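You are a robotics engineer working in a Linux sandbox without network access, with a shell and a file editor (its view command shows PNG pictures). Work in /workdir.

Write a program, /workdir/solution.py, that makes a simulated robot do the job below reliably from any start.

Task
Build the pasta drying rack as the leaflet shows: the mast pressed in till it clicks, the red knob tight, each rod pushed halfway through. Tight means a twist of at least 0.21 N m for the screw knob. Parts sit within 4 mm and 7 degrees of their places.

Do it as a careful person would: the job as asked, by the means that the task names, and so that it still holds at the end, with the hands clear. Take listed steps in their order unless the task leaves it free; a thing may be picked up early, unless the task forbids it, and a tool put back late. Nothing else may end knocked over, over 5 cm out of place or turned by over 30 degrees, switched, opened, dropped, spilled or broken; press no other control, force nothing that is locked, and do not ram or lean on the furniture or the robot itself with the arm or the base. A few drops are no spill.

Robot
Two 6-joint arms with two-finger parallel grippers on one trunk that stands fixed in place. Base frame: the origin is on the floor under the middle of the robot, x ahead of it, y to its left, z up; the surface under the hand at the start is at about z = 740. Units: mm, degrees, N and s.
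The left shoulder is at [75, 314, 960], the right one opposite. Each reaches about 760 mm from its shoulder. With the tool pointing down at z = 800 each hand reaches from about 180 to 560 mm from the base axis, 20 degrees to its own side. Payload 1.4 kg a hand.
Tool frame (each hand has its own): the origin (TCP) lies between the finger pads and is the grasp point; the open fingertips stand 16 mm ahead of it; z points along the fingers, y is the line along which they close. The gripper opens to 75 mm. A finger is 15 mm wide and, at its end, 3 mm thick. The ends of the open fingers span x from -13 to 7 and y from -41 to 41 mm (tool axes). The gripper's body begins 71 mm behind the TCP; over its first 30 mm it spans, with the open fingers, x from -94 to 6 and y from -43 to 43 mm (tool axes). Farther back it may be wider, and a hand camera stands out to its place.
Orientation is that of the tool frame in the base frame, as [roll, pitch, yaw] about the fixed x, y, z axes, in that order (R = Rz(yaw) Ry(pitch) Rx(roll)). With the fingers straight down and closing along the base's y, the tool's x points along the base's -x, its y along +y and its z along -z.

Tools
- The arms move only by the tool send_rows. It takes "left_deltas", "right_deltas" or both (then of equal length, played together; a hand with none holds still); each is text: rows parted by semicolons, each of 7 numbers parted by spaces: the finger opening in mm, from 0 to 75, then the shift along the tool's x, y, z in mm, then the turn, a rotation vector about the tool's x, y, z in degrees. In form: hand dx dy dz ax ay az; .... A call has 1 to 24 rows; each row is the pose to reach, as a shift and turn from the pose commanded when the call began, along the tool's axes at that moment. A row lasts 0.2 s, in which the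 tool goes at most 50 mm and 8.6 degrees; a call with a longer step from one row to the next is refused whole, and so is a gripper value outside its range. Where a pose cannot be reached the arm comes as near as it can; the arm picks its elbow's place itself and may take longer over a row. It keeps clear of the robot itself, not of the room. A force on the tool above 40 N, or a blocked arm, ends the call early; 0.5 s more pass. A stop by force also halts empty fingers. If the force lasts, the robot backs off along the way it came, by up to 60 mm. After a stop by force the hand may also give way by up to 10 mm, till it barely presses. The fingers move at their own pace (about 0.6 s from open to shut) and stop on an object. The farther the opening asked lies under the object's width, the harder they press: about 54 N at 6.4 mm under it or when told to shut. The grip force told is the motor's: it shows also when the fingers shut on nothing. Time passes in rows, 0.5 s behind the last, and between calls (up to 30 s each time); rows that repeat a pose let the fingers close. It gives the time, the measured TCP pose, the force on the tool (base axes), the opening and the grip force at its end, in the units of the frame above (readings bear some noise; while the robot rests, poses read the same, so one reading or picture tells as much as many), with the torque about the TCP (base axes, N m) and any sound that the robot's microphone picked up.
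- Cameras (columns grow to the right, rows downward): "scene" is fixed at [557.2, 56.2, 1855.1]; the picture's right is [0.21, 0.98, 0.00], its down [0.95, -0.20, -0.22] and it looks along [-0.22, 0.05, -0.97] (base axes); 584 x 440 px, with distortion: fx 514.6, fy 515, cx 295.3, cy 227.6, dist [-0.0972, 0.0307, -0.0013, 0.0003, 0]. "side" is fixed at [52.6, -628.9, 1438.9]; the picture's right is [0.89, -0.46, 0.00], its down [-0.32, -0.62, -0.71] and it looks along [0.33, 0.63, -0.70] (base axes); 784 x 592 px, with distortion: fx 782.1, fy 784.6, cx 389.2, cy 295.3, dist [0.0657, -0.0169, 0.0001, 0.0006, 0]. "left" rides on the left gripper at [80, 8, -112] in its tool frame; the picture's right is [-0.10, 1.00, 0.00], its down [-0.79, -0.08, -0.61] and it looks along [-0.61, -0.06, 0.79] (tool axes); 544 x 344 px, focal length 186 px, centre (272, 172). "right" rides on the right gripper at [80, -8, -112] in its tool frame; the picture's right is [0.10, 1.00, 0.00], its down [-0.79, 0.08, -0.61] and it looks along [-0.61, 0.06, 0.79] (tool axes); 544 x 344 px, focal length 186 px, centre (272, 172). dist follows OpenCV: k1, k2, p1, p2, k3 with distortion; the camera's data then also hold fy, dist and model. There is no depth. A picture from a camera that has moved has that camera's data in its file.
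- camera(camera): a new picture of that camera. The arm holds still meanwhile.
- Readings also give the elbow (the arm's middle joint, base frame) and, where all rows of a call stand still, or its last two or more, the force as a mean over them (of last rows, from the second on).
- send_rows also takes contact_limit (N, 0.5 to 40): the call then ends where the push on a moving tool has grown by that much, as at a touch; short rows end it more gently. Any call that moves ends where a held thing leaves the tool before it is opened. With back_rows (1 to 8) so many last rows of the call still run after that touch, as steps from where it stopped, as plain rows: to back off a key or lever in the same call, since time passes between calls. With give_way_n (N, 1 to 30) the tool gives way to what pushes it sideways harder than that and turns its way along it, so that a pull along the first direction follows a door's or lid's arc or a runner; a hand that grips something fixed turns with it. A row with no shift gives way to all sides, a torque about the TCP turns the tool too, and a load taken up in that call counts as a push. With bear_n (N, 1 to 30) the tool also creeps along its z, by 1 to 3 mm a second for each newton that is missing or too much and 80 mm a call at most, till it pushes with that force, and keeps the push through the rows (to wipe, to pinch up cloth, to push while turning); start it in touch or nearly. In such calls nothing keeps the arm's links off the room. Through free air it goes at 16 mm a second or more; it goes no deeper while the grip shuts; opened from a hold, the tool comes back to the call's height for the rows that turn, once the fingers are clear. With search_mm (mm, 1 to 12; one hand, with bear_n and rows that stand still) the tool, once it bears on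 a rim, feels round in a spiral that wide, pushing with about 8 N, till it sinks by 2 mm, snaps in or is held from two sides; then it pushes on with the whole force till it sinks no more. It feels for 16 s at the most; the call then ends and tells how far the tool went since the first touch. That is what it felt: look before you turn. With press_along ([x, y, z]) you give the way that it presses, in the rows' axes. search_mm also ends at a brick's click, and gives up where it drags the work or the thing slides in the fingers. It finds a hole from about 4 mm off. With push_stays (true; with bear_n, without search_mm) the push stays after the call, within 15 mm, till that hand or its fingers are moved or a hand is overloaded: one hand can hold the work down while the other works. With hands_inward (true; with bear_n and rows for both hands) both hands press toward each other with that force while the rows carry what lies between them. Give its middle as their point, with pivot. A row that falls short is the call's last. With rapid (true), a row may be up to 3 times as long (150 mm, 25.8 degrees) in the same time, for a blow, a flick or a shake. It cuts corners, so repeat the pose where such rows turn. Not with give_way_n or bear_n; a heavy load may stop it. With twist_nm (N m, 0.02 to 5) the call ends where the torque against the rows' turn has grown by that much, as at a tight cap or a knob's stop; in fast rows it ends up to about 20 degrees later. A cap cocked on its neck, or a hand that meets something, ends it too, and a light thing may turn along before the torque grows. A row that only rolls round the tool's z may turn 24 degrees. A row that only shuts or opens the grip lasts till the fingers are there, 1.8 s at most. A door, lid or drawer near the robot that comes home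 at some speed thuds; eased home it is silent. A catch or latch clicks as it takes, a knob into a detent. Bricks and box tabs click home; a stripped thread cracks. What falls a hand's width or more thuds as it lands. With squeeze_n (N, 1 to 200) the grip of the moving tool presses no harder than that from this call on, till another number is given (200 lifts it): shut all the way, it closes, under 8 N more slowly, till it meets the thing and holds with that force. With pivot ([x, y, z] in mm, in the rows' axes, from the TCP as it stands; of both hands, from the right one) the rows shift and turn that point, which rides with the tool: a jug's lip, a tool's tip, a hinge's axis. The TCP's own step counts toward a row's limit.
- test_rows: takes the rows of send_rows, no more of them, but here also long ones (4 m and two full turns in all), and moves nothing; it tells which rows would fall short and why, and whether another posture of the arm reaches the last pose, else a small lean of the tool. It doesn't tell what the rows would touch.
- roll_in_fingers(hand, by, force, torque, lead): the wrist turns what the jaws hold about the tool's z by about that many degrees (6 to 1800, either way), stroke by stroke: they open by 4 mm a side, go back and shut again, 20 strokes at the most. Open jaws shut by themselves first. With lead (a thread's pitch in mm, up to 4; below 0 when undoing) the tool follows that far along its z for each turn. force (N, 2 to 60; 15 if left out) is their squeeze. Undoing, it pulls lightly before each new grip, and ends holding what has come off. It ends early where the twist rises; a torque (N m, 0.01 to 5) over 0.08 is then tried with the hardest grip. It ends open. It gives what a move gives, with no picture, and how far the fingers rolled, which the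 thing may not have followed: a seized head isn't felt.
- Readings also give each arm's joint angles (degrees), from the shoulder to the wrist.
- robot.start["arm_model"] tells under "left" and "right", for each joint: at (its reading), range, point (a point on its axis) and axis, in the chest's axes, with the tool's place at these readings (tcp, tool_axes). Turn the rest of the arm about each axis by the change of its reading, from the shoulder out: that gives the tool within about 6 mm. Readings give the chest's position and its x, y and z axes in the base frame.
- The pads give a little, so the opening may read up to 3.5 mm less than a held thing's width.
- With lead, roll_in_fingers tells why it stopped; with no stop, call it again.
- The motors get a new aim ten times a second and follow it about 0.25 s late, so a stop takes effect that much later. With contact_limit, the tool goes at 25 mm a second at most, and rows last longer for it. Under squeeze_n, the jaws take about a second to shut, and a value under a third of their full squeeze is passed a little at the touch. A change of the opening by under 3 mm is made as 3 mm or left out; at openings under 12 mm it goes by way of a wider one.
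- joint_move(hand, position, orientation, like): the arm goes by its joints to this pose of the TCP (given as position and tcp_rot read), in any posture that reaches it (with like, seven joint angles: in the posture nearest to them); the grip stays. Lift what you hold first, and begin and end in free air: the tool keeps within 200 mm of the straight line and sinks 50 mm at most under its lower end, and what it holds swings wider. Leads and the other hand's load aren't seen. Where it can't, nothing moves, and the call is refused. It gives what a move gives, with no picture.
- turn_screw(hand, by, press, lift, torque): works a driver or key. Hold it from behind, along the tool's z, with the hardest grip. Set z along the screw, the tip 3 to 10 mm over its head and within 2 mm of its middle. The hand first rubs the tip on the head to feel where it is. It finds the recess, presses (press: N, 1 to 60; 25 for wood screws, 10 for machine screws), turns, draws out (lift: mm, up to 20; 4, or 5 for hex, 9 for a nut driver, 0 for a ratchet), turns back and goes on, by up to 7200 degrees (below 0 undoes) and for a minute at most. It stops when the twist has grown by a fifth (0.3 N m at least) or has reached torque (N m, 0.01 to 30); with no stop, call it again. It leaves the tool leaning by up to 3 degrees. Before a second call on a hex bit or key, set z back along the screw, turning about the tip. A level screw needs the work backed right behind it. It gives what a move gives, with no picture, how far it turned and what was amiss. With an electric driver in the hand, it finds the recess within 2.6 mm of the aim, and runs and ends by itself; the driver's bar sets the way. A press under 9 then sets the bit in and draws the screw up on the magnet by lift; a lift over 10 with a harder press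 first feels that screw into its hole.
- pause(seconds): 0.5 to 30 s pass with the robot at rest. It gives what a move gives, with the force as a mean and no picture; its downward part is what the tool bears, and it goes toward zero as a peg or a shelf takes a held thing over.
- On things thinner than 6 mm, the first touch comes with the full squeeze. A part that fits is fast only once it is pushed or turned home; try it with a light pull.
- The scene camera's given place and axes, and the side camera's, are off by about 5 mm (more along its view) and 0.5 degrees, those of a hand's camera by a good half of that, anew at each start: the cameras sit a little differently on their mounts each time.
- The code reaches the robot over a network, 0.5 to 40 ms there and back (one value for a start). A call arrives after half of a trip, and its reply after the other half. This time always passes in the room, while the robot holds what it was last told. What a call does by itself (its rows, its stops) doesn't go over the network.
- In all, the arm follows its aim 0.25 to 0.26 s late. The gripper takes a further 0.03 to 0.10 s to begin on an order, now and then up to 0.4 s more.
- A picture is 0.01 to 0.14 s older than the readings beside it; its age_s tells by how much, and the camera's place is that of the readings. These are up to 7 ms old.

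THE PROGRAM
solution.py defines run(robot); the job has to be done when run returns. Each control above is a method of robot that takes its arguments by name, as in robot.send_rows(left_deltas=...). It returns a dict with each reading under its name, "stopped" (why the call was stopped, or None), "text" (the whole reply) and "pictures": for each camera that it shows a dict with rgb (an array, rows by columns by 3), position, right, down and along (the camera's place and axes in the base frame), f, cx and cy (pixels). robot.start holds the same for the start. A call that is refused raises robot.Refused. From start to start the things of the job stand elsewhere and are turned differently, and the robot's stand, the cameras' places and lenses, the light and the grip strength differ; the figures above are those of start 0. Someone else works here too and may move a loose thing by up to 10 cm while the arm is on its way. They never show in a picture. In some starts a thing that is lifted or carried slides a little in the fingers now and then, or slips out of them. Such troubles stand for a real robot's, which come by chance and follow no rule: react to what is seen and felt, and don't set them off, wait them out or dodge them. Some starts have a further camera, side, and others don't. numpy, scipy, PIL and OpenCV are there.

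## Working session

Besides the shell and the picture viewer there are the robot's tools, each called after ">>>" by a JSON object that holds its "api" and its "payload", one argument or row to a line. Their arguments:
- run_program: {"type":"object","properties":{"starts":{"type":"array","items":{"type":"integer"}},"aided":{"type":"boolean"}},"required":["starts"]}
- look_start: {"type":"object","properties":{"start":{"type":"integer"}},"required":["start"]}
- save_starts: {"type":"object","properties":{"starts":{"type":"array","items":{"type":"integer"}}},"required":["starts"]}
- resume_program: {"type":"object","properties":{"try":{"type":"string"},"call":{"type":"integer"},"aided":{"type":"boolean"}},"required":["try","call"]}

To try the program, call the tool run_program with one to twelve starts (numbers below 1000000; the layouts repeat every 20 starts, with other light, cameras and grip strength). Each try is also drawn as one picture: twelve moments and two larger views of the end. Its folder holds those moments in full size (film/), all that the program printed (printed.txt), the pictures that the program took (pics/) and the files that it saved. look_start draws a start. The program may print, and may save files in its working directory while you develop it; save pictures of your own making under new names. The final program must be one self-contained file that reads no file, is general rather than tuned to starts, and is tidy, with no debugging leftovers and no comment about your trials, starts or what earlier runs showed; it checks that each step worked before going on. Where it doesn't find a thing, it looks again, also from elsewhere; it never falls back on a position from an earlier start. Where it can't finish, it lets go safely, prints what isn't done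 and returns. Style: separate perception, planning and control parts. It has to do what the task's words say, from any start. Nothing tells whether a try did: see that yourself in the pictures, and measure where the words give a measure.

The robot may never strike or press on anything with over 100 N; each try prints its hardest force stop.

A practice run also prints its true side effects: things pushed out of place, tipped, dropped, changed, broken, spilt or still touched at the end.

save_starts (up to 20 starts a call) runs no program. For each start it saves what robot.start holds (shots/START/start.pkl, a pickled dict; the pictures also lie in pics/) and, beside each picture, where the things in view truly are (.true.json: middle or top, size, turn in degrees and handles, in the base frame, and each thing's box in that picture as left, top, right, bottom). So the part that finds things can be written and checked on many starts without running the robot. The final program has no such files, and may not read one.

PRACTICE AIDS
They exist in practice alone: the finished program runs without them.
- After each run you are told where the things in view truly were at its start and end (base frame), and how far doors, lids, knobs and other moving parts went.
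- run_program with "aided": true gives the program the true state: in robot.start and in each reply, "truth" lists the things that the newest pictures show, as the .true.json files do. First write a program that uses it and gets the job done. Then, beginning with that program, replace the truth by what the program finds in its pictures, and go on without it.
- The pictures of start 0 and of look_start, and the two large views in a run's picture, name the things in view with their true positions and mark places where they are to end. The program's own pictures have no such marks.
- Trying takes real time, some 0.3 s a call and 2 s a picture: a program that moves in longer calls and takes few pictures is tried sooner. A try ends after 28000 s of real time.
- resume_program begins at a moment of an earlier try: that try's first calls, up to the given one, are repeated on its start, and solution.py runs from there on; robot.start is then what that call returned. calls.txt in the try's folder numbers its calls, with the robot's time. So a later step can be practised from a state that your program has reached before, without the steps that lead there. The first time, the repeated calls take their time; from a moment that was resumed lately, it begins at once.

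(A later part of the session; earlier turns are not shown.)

```bash
cd /workdir; cat src/j_skills.py src/l_job.py
```

```text
# =====================================================================================
# Control: moving about, looking round and handling parts
# =====================================================================================

SURVEY = ((340, 330, 10, -12), (360, 120, -50, 5), (450, 230, 15, 18), (270, 200, -80, -10), (300, 470, 20, -20),
          (260, 60, -20, -25), (480, 400, 0, 20), (450, 60, -20, 25))
GOOD_PLAN, PAD_GIVE = -24, 0.6
ELBOW_ROOM = Shape(MAT).add_solid(drum(150, both(50)))


class Worker:
    """The skills that all the steps share."""

    def __init__(self, robot):
        self.rig = Rig(robot)
        self.bench, self.estimator, self.arms = Bench(self.rig), self.rig.estimator, list(self.rig.arms.values())

    def load(self, arm):
        return load_balls(arm.held, arm.held.offset) if arm.held else ()

    def go(self, arm, angles, opening=None, sweep=()):
        """Takes the arm to a posture by a clear path. The other arm makes way for that, and for the sweep of tool poses."""
        if np.isnan(angles).any():
            raise Setback("out of reach")
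        opening, other = arm.opening if opening is None else opening, self.rig.other(arm)
        if opening < arm.opening and self.bench.room(arm).clearance(arm.hand.angles, opening) > TRANSIT_MARGIN:
            arm.set_opening(opening)
        widest, postures = max(arm.hand.opening, opening), np.vstack([angles, *map(arm.hand.angles_for, sweep)])
        postures, load = postures[~np.isnan(postures).any(1)], self.load(arm)
        gaps = [Room(arm.hand, bodies).clearance(postures, widest, load) for bodies in (arm_bodies(other.hand), [])]
        coming = [body for posture in postures for body in arm_bodies(arm.hand, posture, widest)]
        coming += [arm.held.at(arm.hand.pose_at(posture) @ arm.held.offset) for posture in postures if arm.held]
        if (gaps[0] < np.minimum(gaps[1], TRANSIT_MARGIN) - 0.5).any():
            self.make_way(arm, coming)
        if travel(angles, arm.hand.angles) < 15 and opening == arm.opening:
            return
        path = self.bench.room(arm).path(arm.hand.angles, angles, widest, load)
        if path is None:
            self.make_way(arm, coming)
            path = self.bench.room(arm).path(arm.hand.angles, angles, widest, load)
        if path is None:
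            arm.hand.barred.append(angles)
            raise Unplannable("no clear path")
        arm.opening = opening
        arm.follow(path[1:], 0.8 if arm.held else 1.0)

    def make_way(self, arm, coming):
        """Has the other arm fold up, clear of what is coming. If this arm bars its way, this one folds first."""
        try:
            self.park(self.rig.other(arm), coming)
        except Unplannable:
            self.park(arm)
            self.park(self.rig.other(arm), coming)

    def park(self, arm, coming=()):
        """Folds the arm up, clear of what is coming, where it hides least of the table from the scene camera."""
        if np.abs(arm.hand.angles - FOLDED)[1:4].max() < 6 and not coming:
            return
        room, outward = self.bench.room(arm), 1 if arm.side == "left" else -1
        spots = np.stack(np.meshgrid(*np.linspace(*self.bench.table, 16).T, TABLE_Z), -1).reshape(-1, 3)
        eye, options = self.rig.cameras["scene"].pose[:3, 3], []
        for swing in range(0, 91, 15):
            angles = FOLDED + (outward * swing, 0, 0, 0, 0, 0)
            if room.without([], coming).clearance(angles, arm.hand.opening, self.load(arm)) > TRANSIT_MARGIN + 3:
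                options.append((hidden(eye, spots, arm_bodies(arm.hand, angles), 15).sum() + swing / 40, swing, angles))
        for *_, angles in sorted(options)[:3]:
            path = room.path(arm.hand.angles, angles, arm.hand.opening, self.load(arm))
            if path is not None:
                arm.follow(path[1:])
                return
        raise Unplannable("no clear path to fold the arm")

    def withdraw(self, arm, distance=HOVER):
        """Draws the open hand straight away from what it has let go of."""
        pose = arm.hand.pose
        ways = unit([-pose[:3, 2], EZ, EZ - pose[:3, 2], -pose[:3, 2] * (1, 1, 0.1), -pose[:3, 2] - pose[:3, 0], -pose[:3, 0]])
        lines = np.array([[shift(*way * distance * share) @ pose for share in (0.2, 0.45, 0.7, 1)] for way in ways])
        angles = arm.hand.angles_for(lines)
        gaps = self.bench.room(arm).clearance(angles, arm.hand.opening, floor=False).reshape(lines.shape[:2])
        worths = np.minimum(gaps.min(1), 4) * 4 + np.minimum(gaps[:, -1], 14) + np.minimum(arm.hand.leeway(angles).min(1), 3) * 4
        arm.line(lines[(worths - 0.3 * np.arange(len(ways))).argmax(), -1], free=False)

    def look_round(self, first=False, thorough=True):
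        """Looks for the missing parts: with the scene camera, then, if thorough, with the hands' from more and more places."""
        bench, free = self.bench, [arm for arm in self.arms if thorough and not arm.held]
        for arm in self.arms * 2:
            with contextlib.suppress(Unplannable):
                self.park(arm)
        picture = self.rig.picture("scene")
        if first:
            bench.map_table(picture)
        bench.observe(pictures=[picture])
        bench.search(picture, any_lie=not first)
        for arm in free:
            mirror = 1 if arm.side == "left" else -1
            for number, (x, y, azimuth, tilt) in enumerate(SURVEY):
                if not bench.missing and not (first and number < 3):
                    break
                angles = arm.hand.angles_for(shift(x, mirror * y, TABLE_Z + 170) @ tool_axes(mirror * azimuth, tilt))
                if arm.hand.leeway(angles) > 4 and bench.room(arm).clearance(angles, MAX_OPENING) > 20:
                    with contextlib.suppress(Unplannable):
                        self.go(arm, angles)
                    for edges in bench.observe(arm.side):
                        if edges.support()[1] > 100:
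                            bench.review(edges)
                            bench.search(edges.picture, any_lie=not first)
            with contextlib.suppress(Unplannable):
                self.park(arm)

    def survey(self):
        self.bench.map_table(self.rig.picture("scene", self.rig.robot.start["pictures"]["scene"]))
        if self.bench.table is None:
            raise Setback("the table doesn't show")
        self.look_round(first=True)

    def find(self, kind):
        """The lying parts of a kind, sought afresh if there are none."""
        if not self.bench.loose(kind):
            self.look_round()
        if not self.bench.loose(kind):
            raise Setback(f"the {kind} can't be found")
        return self.bench.loose(kind)

    def confirm(self, arm, part, distance=2.5, angle=3):
        """Looks at a lying part from close by. Tells whether it is still there; if not, seeks it round about."""
        before, middle = part.pose, part.middle
        self.bench.unsettle(part, distance, angle)
        picture = self.rig.picture(arm.side)
        if not sees(self.bench.observe(pictures=[picture], unsure=self.bench.with_riders(part)), part, least=6):
            self.bench.lose(part)
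        if self.bench.astray:
            self.bench.search(picture, (middle[:2] - 260, middle[:2] + 260), any_lie=True)
        miss = difference(part.pose @ shift(*part.shape.middle), before @ shift(*part.shape.middle))
        return part in self.bench.lies and np.linalg.norm(miss[:3]) < 10 and np.linalg.norm(miss[3:]) < 10

    def close_on(self, arm, part, plan):
        """Trims the hand to its grip on the part and shuts the fingers. They open again unless they meet the width planned."""
        hand, tool = arm.hand, part.pose @ plan.grip
        arm.trim(tool, (0, 0, 12), (1.2, 1.2, 0.8, 2, 2, 2), tries=3)
        note('at grip', difference(hand.pose, tool))  # dev
        if np.linalg.norm(difference(hand.pose, tool)[:3]) > 7:
            self.withdraw(arm)
            raise Setback(f"the fingers can't take hold of the {part.kind}")
        arm.set_opening(0)
        note('grip width', hand.opening, plan.width)  # dev
        surplus = hand.opening + PAD_GIVE - plan.width
        crosswise = part.kind == "spacer" and not self.bench.lies[part].usual and 1.1 < abs(surplus) < 3
        if crosswise:
            self.bench.lay(part, self.bench.lies[part], shift(*part.middle) @ rot_z(90) @ shift(*-part.middle) @ part.pose)
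        if crosswise or not -4.5 < surplus < 3:
            arm.set_opening(min(MAX_OPENING, max(open_width(plan.width), hand.opening + 12)))
            self.withdraw(arm)
            if part in self.bench.lies and not crosswise:
                self.bench.lose(part)
            raise Setback(f"the {part.kind} doesn't lie as it seemed to")

    def take(self, part, plan):
        """Grips a lying part as planned and lifts it."""
        arm = self.rig.arms[plan.side]
        note('take', part.kind, plan.side, plan.score, plan.grip[:3, 3], (part.pose @ plan.grip)[:3, 2])  # dev
        self.go(arm, arm.hand.angles_for(way_up(part.pose @ plan.grip)[-1]), open_width(plan.width), [part.pose @ plan.grip])
        if not self.confirm(arm, part):
            raise Setback(f"the {part.kind} has been moved")
        tool, above, _ = way_up(part.pose @ plan.grip)
        if self.bench.room(arm).clearance(arm.hand.angles_for(np.array([tool, above])), arm.opening, floor=False).min() < -2:
            raise Setback(f"the hand has no room at the {part.kind}")
        arm.line(above, 0.7)
        arm.line(shift(0, 0, 2) @ tool, 0.35)
        self.close_on(arm, part, plan)
        self.hold(arm, part)
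        arm.lifted = True
        arm.follow(arm.hand.angles_for(way_up(tool)[1:]), 0.5)
        self.inspect(arm)
        return arm

    def hold(self, arm, part):
        """From now on the part rides on the hand, squared and centred by the fingers."""
        arm.held, arm.width = part, arm.hand.opening
        self.bench.lies.pop(part, None)
        self.estimator.hand_over(part, arm.hand)
        self.estimator.loosen(part, (0.7, 4, 0.7, 3, 1, 3), arm.hand.pose)
        across = part.offset[:3, np.abs(part.offset[1, :3]).argmax()]
        if part.kind in ROUND and abs(part.offset[1, 2]) < 0.7:
            across = unit(EY - part.offset[:3, 2] * part.offset[1, 2])
        squared = turn(np.degrees(cross(across, EY) * np.sign(across[1]))) @ part.offset
        squared[1, 3] -= place(squared, part.shape.middle)[1]
        self.estimator.assume(part, arm.hand.pose @ squared, (99, 0.6, 99, 0.8, 99, 0.8), arm.hand, arm.hand.pose)

    def inspect(self, arm, *cameras):
        """Measures how the held part sits in the fingers, with the hand's camera and others. Gives the pictures' edges."""
        part = arm.held
        arm.check_hold()
        before = part.offset  # dev
        edges = self.bench.observe_held(part, [self.rig.picture(name) for name in (arm.side, *cameras)])
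        note('in hand', difference(part.offset, before), np.array([one.support(part) for one in edges]).ravel())  # dev
        return edges

    def let_go(self, arm, parent=None):
        """Opens the fingers; the part stays where it is."""
        arm.lifted = False
        arm.slacken()
        self.estimator.hand_over(arm.held, parent)
        arm.held = None
        arm.set_opening(open_width(arm.width))

    def delivery(self, arm, destination):
        """The plan for taking the held part to a destination with the grip as it is."""
        grip = Grips(inverse(arm.held.offset)[None], np.array([arm.width]), np.zeros(1))
        return best_delivery(self.bench.room(arm, other_arm=False), arm.held, grip, destination)

    def set_down(self, arm, places):
        """Puts the held part on the table, at one of the places."""
        part, plan = arm.held, self.delivery(arm, places)
        if not plan:
            raise Setback(f"no place for the {part.kind}")
        hover, lying = places.poses[plan.variant]
        note('set down', part.kind, plan.score, lying[:3, 3])  # dev
        self.go(arm, arm.hand.angles_for(hover @ plan.grip), sweep=[lying @ plan.grip])
        self.inspect(arm)
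        tool = lying @ inverse(part.offset)
        arm.line(shift(0, 0, 6) @ tool)
        arm.trim(shift(0, 0, 3) @ tool, part.offset[:3, 3], (6, 6, 1.5, 1.5, 1.5, 5), tries=2)
        arm.line(shift(0, 0, -1.5) @ tool, 0.15, free=False)
        self.let_go(arm)
        self.bench.lay(part, places.lie, shift(*(part.pose - lying)[:3, 3]) @ lying)
        self.withdraw(arm)
        self.confirm(arm, part)

    def drag(self, part, drag):
        """Draws a part along the table with the shut fingertips, and finds it again."""
        arm, above = self.rig.arms[drag.side], shift(0, 0, RISE)
        hook = inverse(part.pose) @ drag.tool
        note('drag', part.kind, drag.side, drag.score, drag.tool[:3, 3], drag.tool[:3, 2], drag.way, drag.force)  # dev
        for neighbour in drag.bumps:
            self.clear_away(neighbour, [*swept(part, shift(*drag.way) @ part.pose), Body("room", shift(*part.middle), shape=ELBOW_ROOM)])
        self.go(arm, arm.hand.angles_for(above @ drag.tool), 0, [drag.tool, shift(*drag.way) @ drag.tool])
        self.bench.observe(arm.side)
        if part not in self.bench.lies:
            raise Setback(f"the {part.kind} has been moved")
        tool = shift(*(part.pose @ hook - drag.tool)[:3, 3]) @ drag.tool
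        start, push = shift(0, 0, 2 * drag.force) @ tool, arm.pushing(-drag.force * EZ, (0, 0, 16))
        arm.line(start, 0.35)
        arm.trim(start, (0, 0, 16), (2.5, 2.5, 1.5, 4, 4, 4), tries=2)
        arm.line(tool, 0.2, push=push, free=False)
        arm.line(shift(*drag.way) @ tool, 0.25, push=push, free=False)
        arm.line(shift(*drag.way - 5 * unit(drag.way) + RISE * EZ) @ tool, free=False)
        self.bench.lay(part, self.bench.lies[part], shift(*drag.way) @ part.pose)
        self.bench.lose(part)
        self.look_round()

    def put_aside(self, arm, destination=None):
        """Lays the held part on the table, at best the steady way and where it can be gripped for the destination."""
        for lie, onward in itertools.product(table_lies(arm.held.kind), dict.fromkeys((destination, None))):
            places = staging(self.bench.rooms(), arm.held, lie, onward, self.bench.table)
            if places and self.delivery(arm, places):
                return self.set_down(arm, places)
        raise Setback(f"no place for the {arm.held.kind}")

    def move_for(self, part, destination=None, keep_clear=()):
        return best_move(self.bench.rooms(), part, self.bench.lies[part], destination, self.bench.table, keep_clear)

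    def clear_away(self, part, keep_clear):
        """Moves a lying part to a free place."""
        if part not in self.bench.lies:
            raise Setback(f"the {part.kind} has been moved")
        move = self.move_for(part, keep_clear=keep_clear)
        if not move:
            raise Unplannable(f"the {part.kind} is in the way")
        self.set_down(self.take(part, move.plan), move.places)

    def fetch(self, kind, destination):
        """Gets a part into a hand, by a grip that will do for the destination. A part that lies badly is first laid anew."""
        for arm in (arm for arm in self.arms if arm.held):
            if arm.held.kind == kind and self.delivery(arm, destination):
                return arm
            self.put_aside(arm, destination if arm.held.kind == kind else None)
        for moves in range(6):
            parts, rooms = self.find(kind), self.bench.rooms()
            plans = {part: best_plan(rooms, part, destination) for part in parts}
            parts.sort(key=lambda part: -plans[part].score if plans[part] else -3 * HOPELESS)
            part, plan = parts[0], plans[parts[0]]
            if plan and plan.score > GOOD_PLAN - 8 * moves:
                return self.take(part, plan)
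            detour = best_of(self.move_for(part, destination) for part in parts[:2])
            note('fetch', kind, plan and plan.score, detour and detour.score)  # dev
            loose = [one for one in self.bench.lies if one.kind != "foot"]
            if plan and (not detour or detour.score < plan.score + 4):
                return self.take(part, plan)
            if detour:
                self.set_down(self.take(detour.part, detour.plan), detour.places)
            elif neighbour := hindrance(rooms, part, loose):
                self.clear_away(neighbour, [Body("room", shift(*part.middle), shape=ELBOW_ROOM)])
            elif drag := best_drag(rooms, part, self.bench.table, loose):
                self.drag(part, drag)
            else:
                break
        raise Setback(f"the {kind} can't be gripped")

    def disengage(self, arm):
        """After a setback: notes whether the load is gone, opens empty fingers and gets away from what is near."""
        if arm.dropped:
            self.bench.lay(arm.held, table_lies(arm.held.kind)[0], arm.held.pose)
            self.bench.lose(arm.held)
            arm.held = None
        arm.slacken()
        if not arm.held and arm.opening < 10:
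            arm.set_opening(open_width(max(arm.hand.opening, 21)))
        if self.bench.room(arm).clearance(arm.hand.angles, arm.hand.opening, self.load(arm)) < 4:
            self.withdraw(arm)

    def recover(self, afresh):
        """Gets ready for another try at a step; afresh, with empty hands and a new look at everything."""
        for arm in self.arms:
            self.disengage(arm)
        if self.bench.astray or afresh:
            self.look_round()
        for arm in self.arms:
            if afresh and (part := arm.held):
                self.put_aside(arm)
                self.bench.lose(part)
                self.look_round()

    def stand_down(self):
        """Leaves the hands empty and clear, as far as that can be done."""
        for action, arm in itertools.product((self.disengage, self.put_aside, self.park, self.park), self.arms):
            with contextlib.suppress(Setback):
                if arm.held or action != self.put_aside:
                    action(arm)

    def watch(self, arm, joint, elsewhere=False):
        """Brings the other hand's camera to where it best shows the joint's two parts meet. Gives the cameras that watch."""
        watcher, lefts = self.rig.other(arm), np.linspace(joint.stop, joint.length, 4)
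        above = ["scene"] * int(joint.sideways)
        sweep = [body for left in lefts for body in arm_bodies(arm.hand, arm.hand.angles_for(joint.tool(left)), open_width(arm.width))]
        room = self.bench.room(watcher, also=sweep + [joint.part.at(joint.pose(left)) for left in lefts])
        postures = viewpoints(room, watcher.camera.offset, place(joint.pose(joint.depth), joint.nose), joint.way)
        costs = self.bench.foresee(arm, arm.hand.angles_for(joint.tool(joint.depth + 4)), joint, postures, [watcher.side, *above])
        note('doubts', np.sort(costs)[[0, len(costs) // 2, -1]] if len(costs) else None)  # dev
        ways = travel(postures, watcher.hand.angles)
        costs = costs * (1 + np.minimum(ways, 200) / 1500 + elsewhere * (ways < 40))
        for angles in postures[np.argsort(costs)[:4]]:
            path = self.bench.room(watcher).path(watcher.hand.angles, angles, watcher.hand.opening)
            if path is not None:
                if travel(angles, watcher.hand.angles) > 1:
                    watcher.follow(path[1:])
                return [watcher.side, *above]
        self.park(watcher)
        return above


# =====================================================================================
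# The job
# =====================================================================================

TRIES, ROD_TOLERANCES = 8, (2.9, 2.9, 3.2, 3.5, 3.8)


class Job:
    """The steps of the leaflet."""

    def __init__(self, robot):
        self.fitter = Fitter(robot)
        self.bench, self.foot, self.mast, self.stack, self.rods, self.lengthwise = self.fitter.bench, None, None, [], [], 0

    def steps(self):
        """Each step's name, and what does it."""
        yield "find the parts", self.fitter.survey
        yield "make room for the rack", self.make_room
        yield "press the mast in", self.raise_mast
        yield "set the rack within reach", self.place_rack
        for level, kind in enumerate(STACK[:-1]):
            yield f"put the {kind} on", functools.partial(self.stack_up, level)
        yield "set the knob on", self.set_knob
        yield "tighten the knob", self.tighten_knob
        for level, number in itertools.product((0, 2, 4), (0, 1)):
            yield f"push rod {number + 1} through the {STACK[level]}", functools.partial(self.thread_rod, level, number)
        yield "see that the rods are halfway through", self.check_rods

    def attempt(self, name, step):
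        """Tells whether the step was done within some tries."""
        for failures in range(TRIES):
            try:
                if failures or self.bench.astray:
                    self.fitter.recover(afresh=failures > 0 and failures % 2 == 0)
                step()
                return True
            except Exception as trouble:
                print(f"Setback at '{name}': {trouble}")  # final only
                note(f"SETBACK at '{name}': {trouble}", '' if isinstance(trouble, Setback) else traceback.format_exc(), [f.name for f in traceback.extract_tb(trouble.__traceback__)])  # dev only
        return False

    def do(self):
        steps = list(self.steps())
        del steps[:getattr(self, 'done', 0)]  # dev
        while steps and self.attempt(*steps[0]):
            self.done = getattr(self, 'done', 0) + 1; note('DONE', steps[0][0]); save_state(self, 'step%02d' % self.done)  # dev
            steps.pop(0)
        self.fitter.stand_down()
        print("Not done: " + "; ".join(name for name, _ in steps) if steps else "The rack is built.")

    def make_room(self):
        """Lays the parts elsewhere that the rack would keep the hands from."""
        foot = self.fitter.find("foot")[0]
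        racks = [Body("rack", goal, shape=BUILT_RACK) for goal in work_places(foot, self.bench.table, [], self.bench.fittings)[:1]]
        for part in [part for part in self.bench.lies if part.kind in STACK]:
            rooms = self.bench.rooms()
            if graspability(rooms, part, [foot], racks) < min(graspability(rooms, part) - 8, GOOD_PLAN):
                with contextlib.suppress(Unplannable):
                    self.fitter.clear_away(part, racks)

    def raise_mast(self):
        self.foot = self.fitter.find("foot")[0]
        self.mast = self.fitter.mount("mast", into_foot(self.foot), self.fitter.press).part

    def place_rack(self):
        fitter, bench = self.fitter, self.bench
        loose = [part for part in bench.lies if part is not self.foot]
        for goal in work_places(self.foot, bench.table, loose, bench.fittings)[:12]:
            sweep, rooms = swept(self.foot, goal), bench.rooms()
            blocking = in_the_way(sweep, loose)
            plan = best_slide([room.without(blocking) for room in rooms], self.bench.rack, goal)
            note('goal', goal[:2, 3], heading(goal[:3, 0]), 'from', self.foot.middle, heading(self.foot.pose[:3, 0]), [b.kind for b in blocking], plan and (plan.score, plan.side))  # dev
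            if plan and all(graspability(rooms, part) > HOPELESS for part in blocking):
                for part in blocking:
                    fitter.clear_away(part, sweep)
                fitter.slide(self.foot, plan, goal)
                break
        self.lengthwise = 90 * (abs(self.mast.pose[1, 1]) > abs(self.mast.pose[1, 0]))

    def seat(self, level):
        kind = STACK[level]
        yaws = range(0, 360, 15 if kind in ROUND else 90)
        if kind in BLOCK_LENGTH:
            yaws = self.lengthwise + 90 * (kind == "medium block") + np.array([0, 180])
        return onto_mast(self.mast, level, yaws, self.bench.rack)

    def stack_up(self, level):
        self.stack.append(self.fitter.mount(STACK[level], self.seat(level), self.fitter.lower).part)

    def set_knob(self):
        self.stack.append(self.fitter.mount("knob", self.seat(len(STACK) - 1), self.fitter.start_thread).part)

    def tighten_knob(self):
        winder = Winder(self.fitter, self.foot, self.stack[-1])
        held = winder.tighten()
        self.bench.unsettle(self.foot, 2, 3)
        for part in self.stack:
            self.fitter.estimator.loosen(part, (0.2, 0.2, 0.2, 0, 0, 1.5))
        self.bench.observe(winder.arm.side, "scene")
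        if held <= LEAST_TWIST:
            raise Setback("the knob doesn't hold")
        print(f"The knob holds against a twist of {held:.2f} N m.")

    def thread_rod(self, level, number):
        """Of a block's two holes, the one farther from the rods' side comes first."""
        block = self.stack[level]
        ends = sorted((1, -1), key=lambda end: -np.linalg.norm(rod_hole(block, end)[:3, 3] - SHOULDERS["right"][:3, 3]))
        self.rods.append(self.fitter.mount("rod", through_block(block, ends[number], self.bench.rack), self.fitter.centre))

    def check_rods(self):
        """Measures all the rods from above, with the hands clear, and sets right any that is off its middle."""
        for tolerance in ROD_TOLERANCES:
            for joint in self.rods:
                self.fitter.estimator.loosen(joint.part, (0, 0, 2.5, 0, 0, 0))
            self.bench.jolt(1, 1)
            self.fitter.look_round(thorough=False)
            worst = max(self.rods, key=lambda joint: abs(joint.left))
            note('rods', np.array([joint.left for joint in self.rods]))  # dev
            if abs(worst.left) < tolerance:
                return
            with contextlib.suppress(Unplannable):
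                self.fitter.recentre(worst)
        raise Setback("a rod is off its middle")


def run(robot):
    Job(robot).do()
```

```bash
cd /workdir; cat src/h_control.py src/i_bench.py
```

```text
# =====================================================================================
# Control: the robot, its soft arms and its cameras
# =====================================================================================

class Setback(Exception):
    """A step didn't go as planned; it may be tried afresh."""


class Unplannable(Setback):
    """No clear way was found; nothing has moved."""


class Stopped(Setback):
    """The arm was blocked."""


class Slipped(Setback):
    """The held part has left the fingers."""


def read_pose(readings, side):
    pose = shift(*readings[side + "_position"])
    pose[:3, :3] = Rotation.from_euler("xyz", readings[side + "_tcp_rot"], degrees=True).as_matrix()
    return pose


def read_motors(readings, side):
    """The motors' angles, from their own readings and that of the tool's pose, since both are rounded."""
    read, sign = readings[side + "_joint angles"], -1 if side == "left" else 1
    motors = np.array([sign * read[0], read[1], read[3], read[4], sign * (read[5] - 90), sign * read[6]])
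    poses, weights = SHOULDERS[side] @ links(motors), np.repeat((0.4, 0.9), 3)
    effect = weights[:, None] * joint_effects(poses, poses[6, :3, 3])
    return motors + np.linalg.solve(effect.T @ effect + np.eye(6), effect.T @ (weights * difference(read_pose(readings, side), poses[6])))


class Friction:
    """Learns how far each motor trails its aim: by a bias, and by a drag against the way that it goes."""

    def __init__(self):
        self.surplus, self.covariance = np.zeros((6, 2)), np.tile(np.diag([0.25, 0.2]) ** 2, (6, 1, 1))

    def lag(self, motors, ways):
        usual = JOINT_FRICTION + LOAD_FRICTION * np.abs(weight_torques(motors))
        return self.surplus[:, 0] + ways * (usual + self.surplus[:, 1])

    def forget(self, travel):
        kept = np.exp(-travel / 70)
        self.surplus *= kept
        self.covariance = self.covariance * kept ** 2 + Friction().covariance * (1 - kept ** 2 + 0.02)

    def learn(self, motors, ways, lag):
        """Takes in the lag of the joints that have just gone their ways (1 or -1; 0 for the others)."""
        rows = np.column_stack([np.abs(ways), ways])
        spread = np.einsum("jab,jb->ja", self.covariance, rows)
        gain = spread / ((spread * rows).sum(1, keepdims=True) + 0.15 ** 2)
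        self.surplus = np.clip(self.surplus + gain * np.clip(lag - self.lag(motors, ways), -0.7, 0.7)[:, None], -0.7, 0.7)
        self.covariance -= gain[:, :, None] * spread[:, None]


class Arm:
    """Moves one arm in true joint angles. Its aims lead the motors by their friction and by the push that is wanted."""

    STEP_SCATTER = np.array([0.1, 0.2, 0.2, 0.15, 0.12, 0.15])

    def __init__(self, rig, side):
        self.rig, self.side, self.hand, self.friction = rig, side, Hand(side), Friction()
        rig.estimator.add(self.hand.parent, (6, 4, 4, 0.5, 0.7, 0.3))
        rig.estimator.add(self.hand, Hand.ERROR_SIGMA)
        self.hand.set_motors(read_motors(rig.readings, side))
        self.aim = self.hand.motors
        mount = inverse(read_pose(rig.readings, side)) @ given_pose(rig.readings["pictures"][side])
        self.camera = rig.estimator.add(Frame(mount, self.hand), (1.8, 1.8, 2.2, 0.3, 0.3, 0.3))
        self.opening, self.width, self.held, self.lifted = MAX_OPENING, MAX_OPENING, None, False

    @property
    def lag(self):
        return self.aim - self.hand.motors

    @property
    def dropped(self):
        """Whether the held part has left the fingers."""
        return bool(self.held) and self.hand.opening < self.width - 5

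    def take_readings(self, readings):
        motors = read_motors(readings, self.side)
        moved = np.abs(motors - self.hand.motors)
        self.hand.trail = np.where(moved > 0.15, -np.sign(self.aim - motors), self.hand.trail)
        lag, band = self.aim - motors - self.carrying(self.hand.angles), 1.3 * self.friction.lag(motors, np.array([[-1], [1]]))
        self.hand.strain = JOINT_STIFFNESS * (np.clip(lag, band[0] - 0.2, band[1] + 0.2) + motors - self.aim)
        if moved.max() > 0.12:
            self.rig.estimator.fade(self.hand, moved.max())
            self.friction.forget(moved[1:].max())
        self.hand.set_motors(motors)
        self.hand.opening = readings[self.side + "_grip_width"]

    def send(self, aims, **options):
        """Sends the motors through the aims, one a row, with rows put in where a step is too long."""
        aims = np.vstack([self.aim, np.clip(aims, JOINT_RANGES[:, 0] + 0.3, JOINT_RANGES[:, 1] - 0.5)])
        aims[1:, 2] = np.maximum(aims[1:, 2], STRAIGHT_ELBOW)
        counts = np.ceil(self._strides(aims) / 1.15 + 1e-6).astype(int)
        aims = np.vstack([np.linspace(a, b, count + 1)[1:] for a, b, count in zip(aims, aims[1:], counts)])
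        for chunk in np.array_split(aims, -(-len(aims) // 24)):
            local = inverse(links(self.aim)[6]) @ links(chunk)[:, 6]
            rows = np.hstack([local[:, :3, 3], Rotation.from_matrix(local[:, :3, :3]).as_rotvec(degrees=True)])
            text = ";".join(f"{self.opening:.1f} " + " ".join(f"{value:.4f}" for value in row) for row in rows)
            self.aim = chunk[-1]
            reply = self.rig.call("send_rows", **{self.side + "_deltas": text}, **options)
            if reply["stopped"] or any("out of reach" in key for key in reply):
                for arm in self.rig.arms.values():
                    arm.anchor()
                if not reply["stopped"]:
                    self.hand.barred.append(self.hand.angles)
                    raise Setback("out of reach")
                raise (Slipped if self.dropped else Stopped)(str(reply["stopped"]))
        return reply

    def _strides(self, postures):
        """The steps between postures, as shares of a brisk row."""
        poses = links(postures)[:, 6]
        local = inverse(poses[:-1]) @ poses[1:]
        return np.max([np.linalg.norm(local[:, :3, 3], axis=1) / 40, np.abs(np.diff(postures, axis=0)).max(1) / 9,
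                       np.degrees(Rotation.from_matrix(local[:, :3, :3]).magnitude()) / 7], axis=0)

    def anchor(self):
        """Makes the aim known again after the robot has changed it, by a move to where the tool is."""
        readings, self.aim = self.rig.readings, self.hand.motors
        with contextlib.suppress(self.rig.robot.Refused):
            self.rig.call("joint_move", hand=self.side, position=readings[self.side + "_position"],
                          orientation=readings[self.side + "_tcp_rot"], like=readings[self.side + "_joint angles"])

    def lead(self, angles, force=(0, 0, 0), point=(0, 0, 0), torque=(0, 0, 0)):
        """How far the aims must lead for the tool to exert a force (N) at a point (tool frame) and a torque (N m)."""
        jacobian = self.hand.jacobian(angles, place(self.hand.pose_at(angles), point))
        return (np.degrees(jacobian[:3]).T @ force / 1000 + jacobian[3:].T @ torque) / JOINT_STIFFNESS

    def pushing(self, force, point=(0, 0, 0), torque=(0, 0, 0)):
        return functools.partial(self.lead, force=np.asarray(force, float), point=point, torque=np.asarray(torque, float))

    def carrying(self, angles):
        """The lead that bears the load's weight."""
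        if not self.held or not self.lifted:
            return np.zeros(6)
        return self.lead(angles, EZ * WEIGHTS[self.held.kind], place(self.held.offset, self.held.shape.middle))

    def aim_for(self, angles, ways, push=None):
        """The aim that takes the joints, going their ways, to true angles. push(angles) gives the lead for a push."""
        motors = self.hand.motors + self.hand.motors_for(angles) - self.hand.motors_for(self.hand.angles)
        return motors + self.friction.lag(motors, ways) + self.carrying(angles) + (push(angles) if push else 0)

    def follow(self, waypoints, pace=1.0, push=None, rest=1, free=True, **options):
        """Goes through true joint angles, easing in and out. If it goes free of all touch, it learns the friction."""
        hand, waypoints = self.hand, np.vstack([self.hand.angles, waypoints])
        if np.isnan(waypoints).any():
            raise Setback("out of reach")
        fine = np.vstack([waypoints[:1]] + [np.linspace(a, b, 9)[1:] for a, b in itertools.pairwise(waypoints)])
        along = np.r_[0, np.cumsum(self._strides(fine) + 1e-9)]
        count = int(np.ceil(along[-1] / pace + min(2.0, 4 * along[-1] / pace)))
        speeds = np.minimum(np.minimum(np.arange(count) + 0.7, np.arange(count)[::-1] + 0.5), 2.2)
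        angles = np.column_stack([np.interp(np.cumsum(speeds) / speeds.sum() * along[-1], along, joint) for joint in fine.T])
        aims, start, ways = [], hand.motors, np.zeros(6)
        for before, after in itertools.pairwise([hand.angles, *angles]):
            ways = np.clip(ways + (after - before) / 0.08, -1, 1)
            aims.append(self.aim_for(after, ways, push))
        self.ways = ways  # dev
        wanted = aims[-1] - self.friction.lag(hand.motors_for(angles[-1]), ways) - self.carrying(angles[-1])  # dev
        reply = self.send(aims + aims[-1:] * rest, **options)
        if free and not push and slackness(hand.angles) < 1.5:
            ways = np.trunc(ways)
            slid = (ways * (hand.motors - start) > 0.1) | (np.abs(hand.motors - start) > 3)
            stuck = ways * (self.lag - self.carrying(hand.angles) - self.friction.lag(hand.motors, ways)) > 0
            self.friction.learn(hand.motors, ways * (slid | stuck), self.lag - self.carrying(hand.angles))
        trace(self, start, wanted, free and not push)  # dev
        return reply

    def line(self, pose, pace=0.5, **options):
        """Takes the tool straight to a pose."""
        start = self.hand.pose
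        miss = difference(pose, start)
        count = int(max(np.linalg.norm(miss[:3]) / 12, np.linalg.norm(miss[3:]) / 4)) + 1
        return self.follow(self.hand.angles_for(np.array([blend(start, pose, (k + 1) / count) for k in range(count)])), pace, **options)

    def trim(self, pose, point, tolerances, axes=None, tries=4):
        """Brings a point of the tool to where it is when the tool has the pose, by the finer joints where they can.

        The tolerances are along and about the axes. Tells whether they were met.
        """
        weights = np.kron(np.eye(2), np.eye(3) if axes is None else axes[:3, :3].T) / np.asarray(tolerances, float)[:, None]
        for attempt in range(tries + 1):
            miss = weights @ difference(pose @ shift(*point), self.hand.pose @ shift(*point))
            note('    trim', attempt, miss * tolerances, level=2)  # dev
            if np.abs(miss).max() < 1 or attempt == tries:
                break
            effect = weights @ self.hand.jacobian(self.hand.angles, place(self.hand.pose, point))
            options = []
            for used in np.array(list(itertools.product((0, 1), repeat=6))[1:]):
                change = np.linalg.solve(effect.T @ effect * np.outer(used, used) + 0.1 * np.eye(6), used * (effect.T @ miss))
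                scatter = (effect ** 2).sum(0) @ (used * self.STEP_SCATTER ** 2)
                options.append((((effect @ change - miss) ** 2).sum() + 0.1 * change @ change + 0.6 * scatter, change))
            self.follow([self.hand.angles + min(options, key=lambda option: option[0])[1]], rest=0)
        return np.abs(miss).max() < 1

    def slacken(self):
        """Sets the aims so that the arm pushes on nothing."""
        self.send([self.aim_for(self.hand.angles, np.zeros(6))])

    def check_hold(self):
        if self.dropped:
            raise Slipped(f"the {self.held.kind} has slipped out")

    def set_opening(self, opening, **options):
        self.opening = opening
        self.send([self.aim] * 2, **options)


class Rig:
    """The robot with all that is known of its arms and cameras."""

    def __init__(self, robot):
        self.robot, self.readings, self.estimator = robot, dict(robot.start), Estimator()
        self.arms = {side: Arm(self, side) for side in SHOULDERS}
        self.cameras, self.casts, self.heard = {}, {}, ""
        for name in ("scene", *self.arms):
            data = robot.start["pictures"][name]
            self.casts[name] = colour_cast(data["rgb"])
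            self.cameras[name] = (self.arms[name].camera if name in self.arms
                                  else self.estimator.add(Frame(given_pose(data)), (4, 4, 8, 0.45, 0.45, 0.45)))
        self.blanks = {name: self.picture(name, robot.start["pictures"][name]).blank() for name in self.cameras}

    def other(self, arm):
        return self.arms["left" if arm.side == "right" else "right"]

    def call(self, name, **arguments):
        reply = getattr(self.robot, name)(**arguments)
        self.readings.update(reply)
        self.heard += str(reply.get("heard", ""))
        for arm in self.arms.values():
            arm.take_readings(self.readings)
        return reply

    def picture(self, name, data=None):
        data = data or self.robot.camera(camera=name)["pictures"][name]
        return self.screened(Picture(self.cameras[name], data, self.casts[name]))

    def screened(self, picture):
        """The picture, with the robot as it now stands in the way of its view."""
        picture.screens = [STAND] + [body for arm in self.arms.values() for body in arm_bodies(arm.hand)]
        return picture


# =====================================================================================
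# Perception: keeping track of the table and of the parts
# =====================================================================================

GRIPPED_SIGMA = np.array([0.8, 0.3, 0.8, 0.4, 1.2, 0.4])
SLID_SIGMA = np.array([5, 0.3, 5, 0.4, 6, 0.4])


def sees(found, *bodies, least=10):
    """Whether some picture shows the bodies where they are thought to be."""
    return any(share > 0.6 and count >= least for share, count in (edges.support(*bodies) for edges in found))


class Bench:
    """What is known of the table and the parts, kept up to date from pictures."""

    def __init__(self, rig):
        self.rig, self.estimator = rig, rig.estimator
        self.table = self.leaflet = self.rest = None
        self.parts, self.lies, self.astray = [], {}, set()

    @property
    def fittings(self):
        return [body for body in (self.leaflet, self.rest) if body]

    @property
    def known(self):
        return [part for part in self.parts if not any(part is lost or part.rides_on(lost) for lost in self.astray)]

    @property
    def missing(self):
        """The kinds of the parts that have to be sought."""
        found = collections.Counter(part.kind for part in self.parts if part not in self.astray)
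        return list((collections.Counter(KIT) - found).elements())

    def loose(self, kind):
        return [part for part in self.lies if part.kind == kind]

    def with_riders(self, base):
        return [base] + [part for part in self.parts if part.rides_on(base)]

    @property
    def rack(self):
        """The foot and all that is on it; nothing if the foot has to be sought."""
        return [part for foot in self.loose("foot") for part in self.with_riders(foot)]

    def room(self, arm, without=(), other_arm=True, also=()):
        other = self.rig.other(arm)
        bodies = [part for part in self.parts if part not in (arm.held, *without) and (other_arm or part is not other.held)]
        bodies += [STAND, *furniture(self.table), *self.fittings, *also]
        return Room(arm.hand, bodies + arm_bodies(other.hand) * other_arm)

    def rooms(self):
        """Each arm's room, with the other arm out of the way."""
        return [self.room(arm, other_arm=False) for arm in self.rig.arms.values()]

    def lay(self, part, lie, pose, sigma=LYING_SIGMA):
        """From now on the part lies on the table, at about the pose."""
        middle, axes = place(pose, part.shape.middle), pose[:3, :3] @ lie.pose[:3, :3].T
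        pose = lie.at(*middle[:2], heading(axes[:, 0]))
        self.estimator.restart(part, pose, sigma, axes=shift(*middle))
        self.lies[part] = lie
        self.astray.discard(part)

    def unsettle(self, part, distance, angle):
        """A lying part may have slid and turned by about so much."""
        self.estimator.loosen(part, (distance, distance, 0, 0, 0, angle), shift(*part.middle))

    def jolt(self, distance, angle):
        """The rack may have been pushed by about so much."""
        for foot in self.loose("foot"):
            self.unsettle(foot, distance, angle)

    def lose(self, part):
        """The part is not where it was thought to be. It stays there as an obstacle till it is found."""
        self.estimator.hand_over(part, None)
        self.lies.pop(part, None)
        self.astray.add(part)

    def _fit(self, pictures, unsure=(), guide=0, gone=0.0):
        """Fits all that is known to the pictures. The unsure bodies are first sought widely in the guiding picture."""
        estimator, bodies = self.estimator, self.known
        others = bodies + self.fittings[:1]
        for picture in pictures:
            blurs = {body: estimator.vagueness(picture, body) for body in bodies if body not in unsure}
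            vague = [body for body, blur in blurs.items() if blur > 2.5]
            if 2 * len(vague) > np.count_nonzero(list(blurs.values())):
                gone = gone + estimator.scatter(picture, vague, others, (7, 4, 2.5, 1.5), caution=0.001)
        if unsure:
            gone = gone + estimator.scatter(pictures[guide], list(unsure), others)
        return estimator.fit(pictures, bodies, others, gone=gone)

    def _fit_with_rack(self, pictures, unsure):
        """Like _fit. Where the rack fits badly, it is also tried whether it has been pushed away."""
        memory, found, rack = self.estimator.remember(), self._fit(pictures, unsure), self.rack
        if not rack or rack[0] in unsure or not any(share < 0.65 and count > 30 for share, count in (edges.support(*rack) for edges in found)):
            return found

        def pushed(guide):
            self.estimator.recall(memory)
            if guide is None:
                return self._fit(pictures, unsure)
            self.jolt(5, 5)
            return self._fit(pictures, [*unsure, *rack], guide)

        worths = {None: evidence(found, rack) + 10, **{guide: evidence(pushed(guide), rack) for guide in range(len(pictures))}}
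        note('  rack pushed?', np.array(list(worths.values())))  # dev
        return pushed(max(worths, key=worths.get))

    def observe_held(self, part, pictures):
        """Like observe, for a part that may have slid or swung between the fingers."""
        estimator, hand, memory, trials = self.estimator, part.parent, self.estimator.remember(), []
        swings = (10, -10) if part.shape.size.max() < 50 else ()
        for guide, swing in [(None, 0), *((k, 0) for k in range(len(pictures))), *((0, swing) for swing in swings)]:
            estimator.recall(memory)
            part.offset = shift(0, 0, 10) @ rot_y(swing) @ shift(0, 0, -10) @ part.offset
            estimator.loosen(part, GRIPPED_SIGMA if guide is None else SLID_SIGMA, hand.pose)
            found = self._fit(pictures, [] if guide is None else [part], guide)
            trials.append((evidence(found, [part]), part.offset))
        (usual, at_rest), (best, offset) = trials[0], max(trials, key=lambda trial: trial[0])
        moved = np.linalg.norm(place(offset, part.shape.corners) - place(at_rest, part.shape.corners), axis=1).max()
        note('  trials', np.array([trial[0] for trial in trials]), moved)  # dev
        estimator.recall(memory)
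        if best > usual + 2.5 and moved > 1.5:
            part.offset = offset
            estimator.loosen(part, SLID_SIGMA / 2, hand.pose)
        else:
            estimator.loosen(part, GRIPPED_SIGMA, hand.pose)
        return self.observe(pictures=pictures)

    def observe(self, *names, pictures=None, unsure=()):
        """Takes pictures and fits all that is known to them. Gives the edges of those that fit; loses parts that don't."""
        pictures = pictures or [self.rig.picture(name) for name in names]
        estimator = self.estimator
        while pictures and self.known:
            memory = estimator.remember()
            found = self._fit_with_rack(pictures, unsure)
            for edges in found:  # dev
                show(edges, estimator)  # dev
            poor = [edges for edges in found if len(edges) and edges.support()[0] < 0.45]
            strays = {part for edges in found if edges not in poor for part in self.lies if edges.belies(part)}
            if not poor and not strays:
                return found
            note('poor', len(poor), 'strays', [p.kind for p in strays])  # dev
            estimator.recall(memory)
            pictures = [edges.picture for edges in found if edges not in poor]
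            for part in strays:
                self.lose(part)
            unsure = [body for body in unsure if body in self.known]
        return []

    def foresee(self, arm, angles, joint, postures, cameras):
        """For each posture of the other arm: how unsure the cameras would leave the part of a joint, with the arm at angles."""
        estimator, watcher, doubts = self.estimator, self.rig.other(arm), []
        bodies = [body for body in self.known if np.linalg.norm(body.middle[:2] - joint.base.middle[:2]) < 200 or body is joint.part]

        def imagine(one, posture, names):
            estimator.fade(one.hand, 90)
            one.hand.set_motors(one.hand.motors_for(posture))
            for name in names:
                estimator.foreseen(self.rig.screened(self.rig.blanks[name]), bodies, self.known)

        present = estimator.remember()
        estimator.loosen(joint.part, GRIPPED_SIGMA * 2, arm.hand.pose)
        imagine(arm, angles, [arm.side])
        ready = estimator.remember()
        for posture in postures:
            imagine(watcher, posture, cameras)
            variances = np.diag(self.doubt(joint))
            doubts.append(np.sqrt(variances @ (1, 1, 0.1, 0.2, 0.2, 0.2 * (joint.part.kind not in ROUND))))
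            estimator.recall(ready)
        estimator.recall(present)
        return np.array(doubts)

    def doubt(self, joint):
        """The covariance of the part's nose as seen from the base part, in the part's axes."""
        return self.estimator.doubt(joint.part, joint.base, joint.part.pose @ shift(*joint.nose))

    def review(self, edges):
        """Loses the lying parts that fit a close picture badly and may have been mistaken: the small brown ones, or for missing ones."""
        materials = {BROWN, *(SHAPES[kind].material for kind in self.missing)} - {MARBLE}
        for part in [part for part in self.lies if part.shape.material in materials]:
            share, count = edges.support(part)
            if 0.2 < share < 0.7 and count >= 25:
                note('reviewed', part.kind, share, count)  # dev
                self.lose(part)

    def _seek_rack(self, picture, foot):
        """Tries the foot, with all that rides on it, where it was and at places round about."""
        estimator, rack, start = self.estimator, self.with_riders(foot), foot.pose
        memory, best = estimator.remember(), (0.75, None)
        for x, y, yaw in [(0, 0, 0), *itertools.product((0, -60, 60), (0, -60, 60), (0, -25, 25))]:
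            self.lay(foot, table_lies("foot")[0], shift(x, y, 0) @ start @ rot_z(yaw), LYING_SIGMA * (3, 3, 1, 1, 1, 1))
            gone = estimator.scatter(picture, [foot], rack, (10, 6, 4)) + estimator.scatter(picture, rack, self.known)
            share, count = estimator.fit([picture], rack, self.known, gone=gone)[0].support()
            best = max(best, (share * (count > 80), foot.pose), key=lambda trial: trial[0])
            estimator.recall(memory)
            if best[0] > 0.88:
                break
        self.lose(foot)
        if best[1] is not None:
            self.lay(foot, table_lies("foot")[0], best[1])
            self._fit([picture])
            note('found the rack', foot.middle, best[0])  # dev

    def search(self, picture, window=WHOLE_TABLE, any_lie=False):
        """Looks for the missing parts in a picture, and fits those that it finds."""
        for foot in [part for part in self.astray if len(self.with_riders(part)) > 1]:
            self._seek_rack(picture, foot)
        known, fresh = self.known + self.fittings, []
        for body, lie in find_parts(picture, self.missing, known, window, any_lie):
            part = min((part for part in self.astray if part.kind == body.kind), default=body,
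                       key=lambda part: np.linalg.norm(part.middle - body.middle))
            if part is body:
                self.parts.append(part)
            turns = [body.pose @ rot_z(yaw) for yaw in (range(0, 360, 90) if part.kind == "foot" else (0,))]
            self.lay(part, lie, max(turns, key=lambda pose: pose[:3, 0] @ part.pose[:3, 0]), LYING_SIGMA * (3, 3, 1, 1, 1, 1))
            fresh.append(part)
            note('found', part.kind, part.middle, lie.usual)  # dev
        if fresh:
            show(self.estimator.fit([picture], fresh, known + fresh, (3, 2))[0], self.estimator)  # dev only
            self.estimator.fit([picture], fresh, known + fresh, (3, 2))  # final only
        rods = [rod for rod in self.loose("rod") if self.lies[rod].usual]
        if len(rods) == KIT.count("rod"):
            middle = np.mean([rod.middle for rod in rods], axis=0)
            self.rest = Body("rod rest", shift(*middle[:2], TABLE_Z) @ rot_z(heading(rods[0].pose[:3, 2]) + 90))

    def map_table(self, picture):
        """Notes the table's edges and the leaflet."""
        view = TopView(picture, [])
        span = view.table_span()
        if span is not None:
            self.table = span if self.table is None else np.array([np.minimum(self.table[0], span[0]),
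                                                                   np.maximum(self.table[1], span[1])])
            self.leaflet = view.leaflet(self.table) or self.leaflet
```

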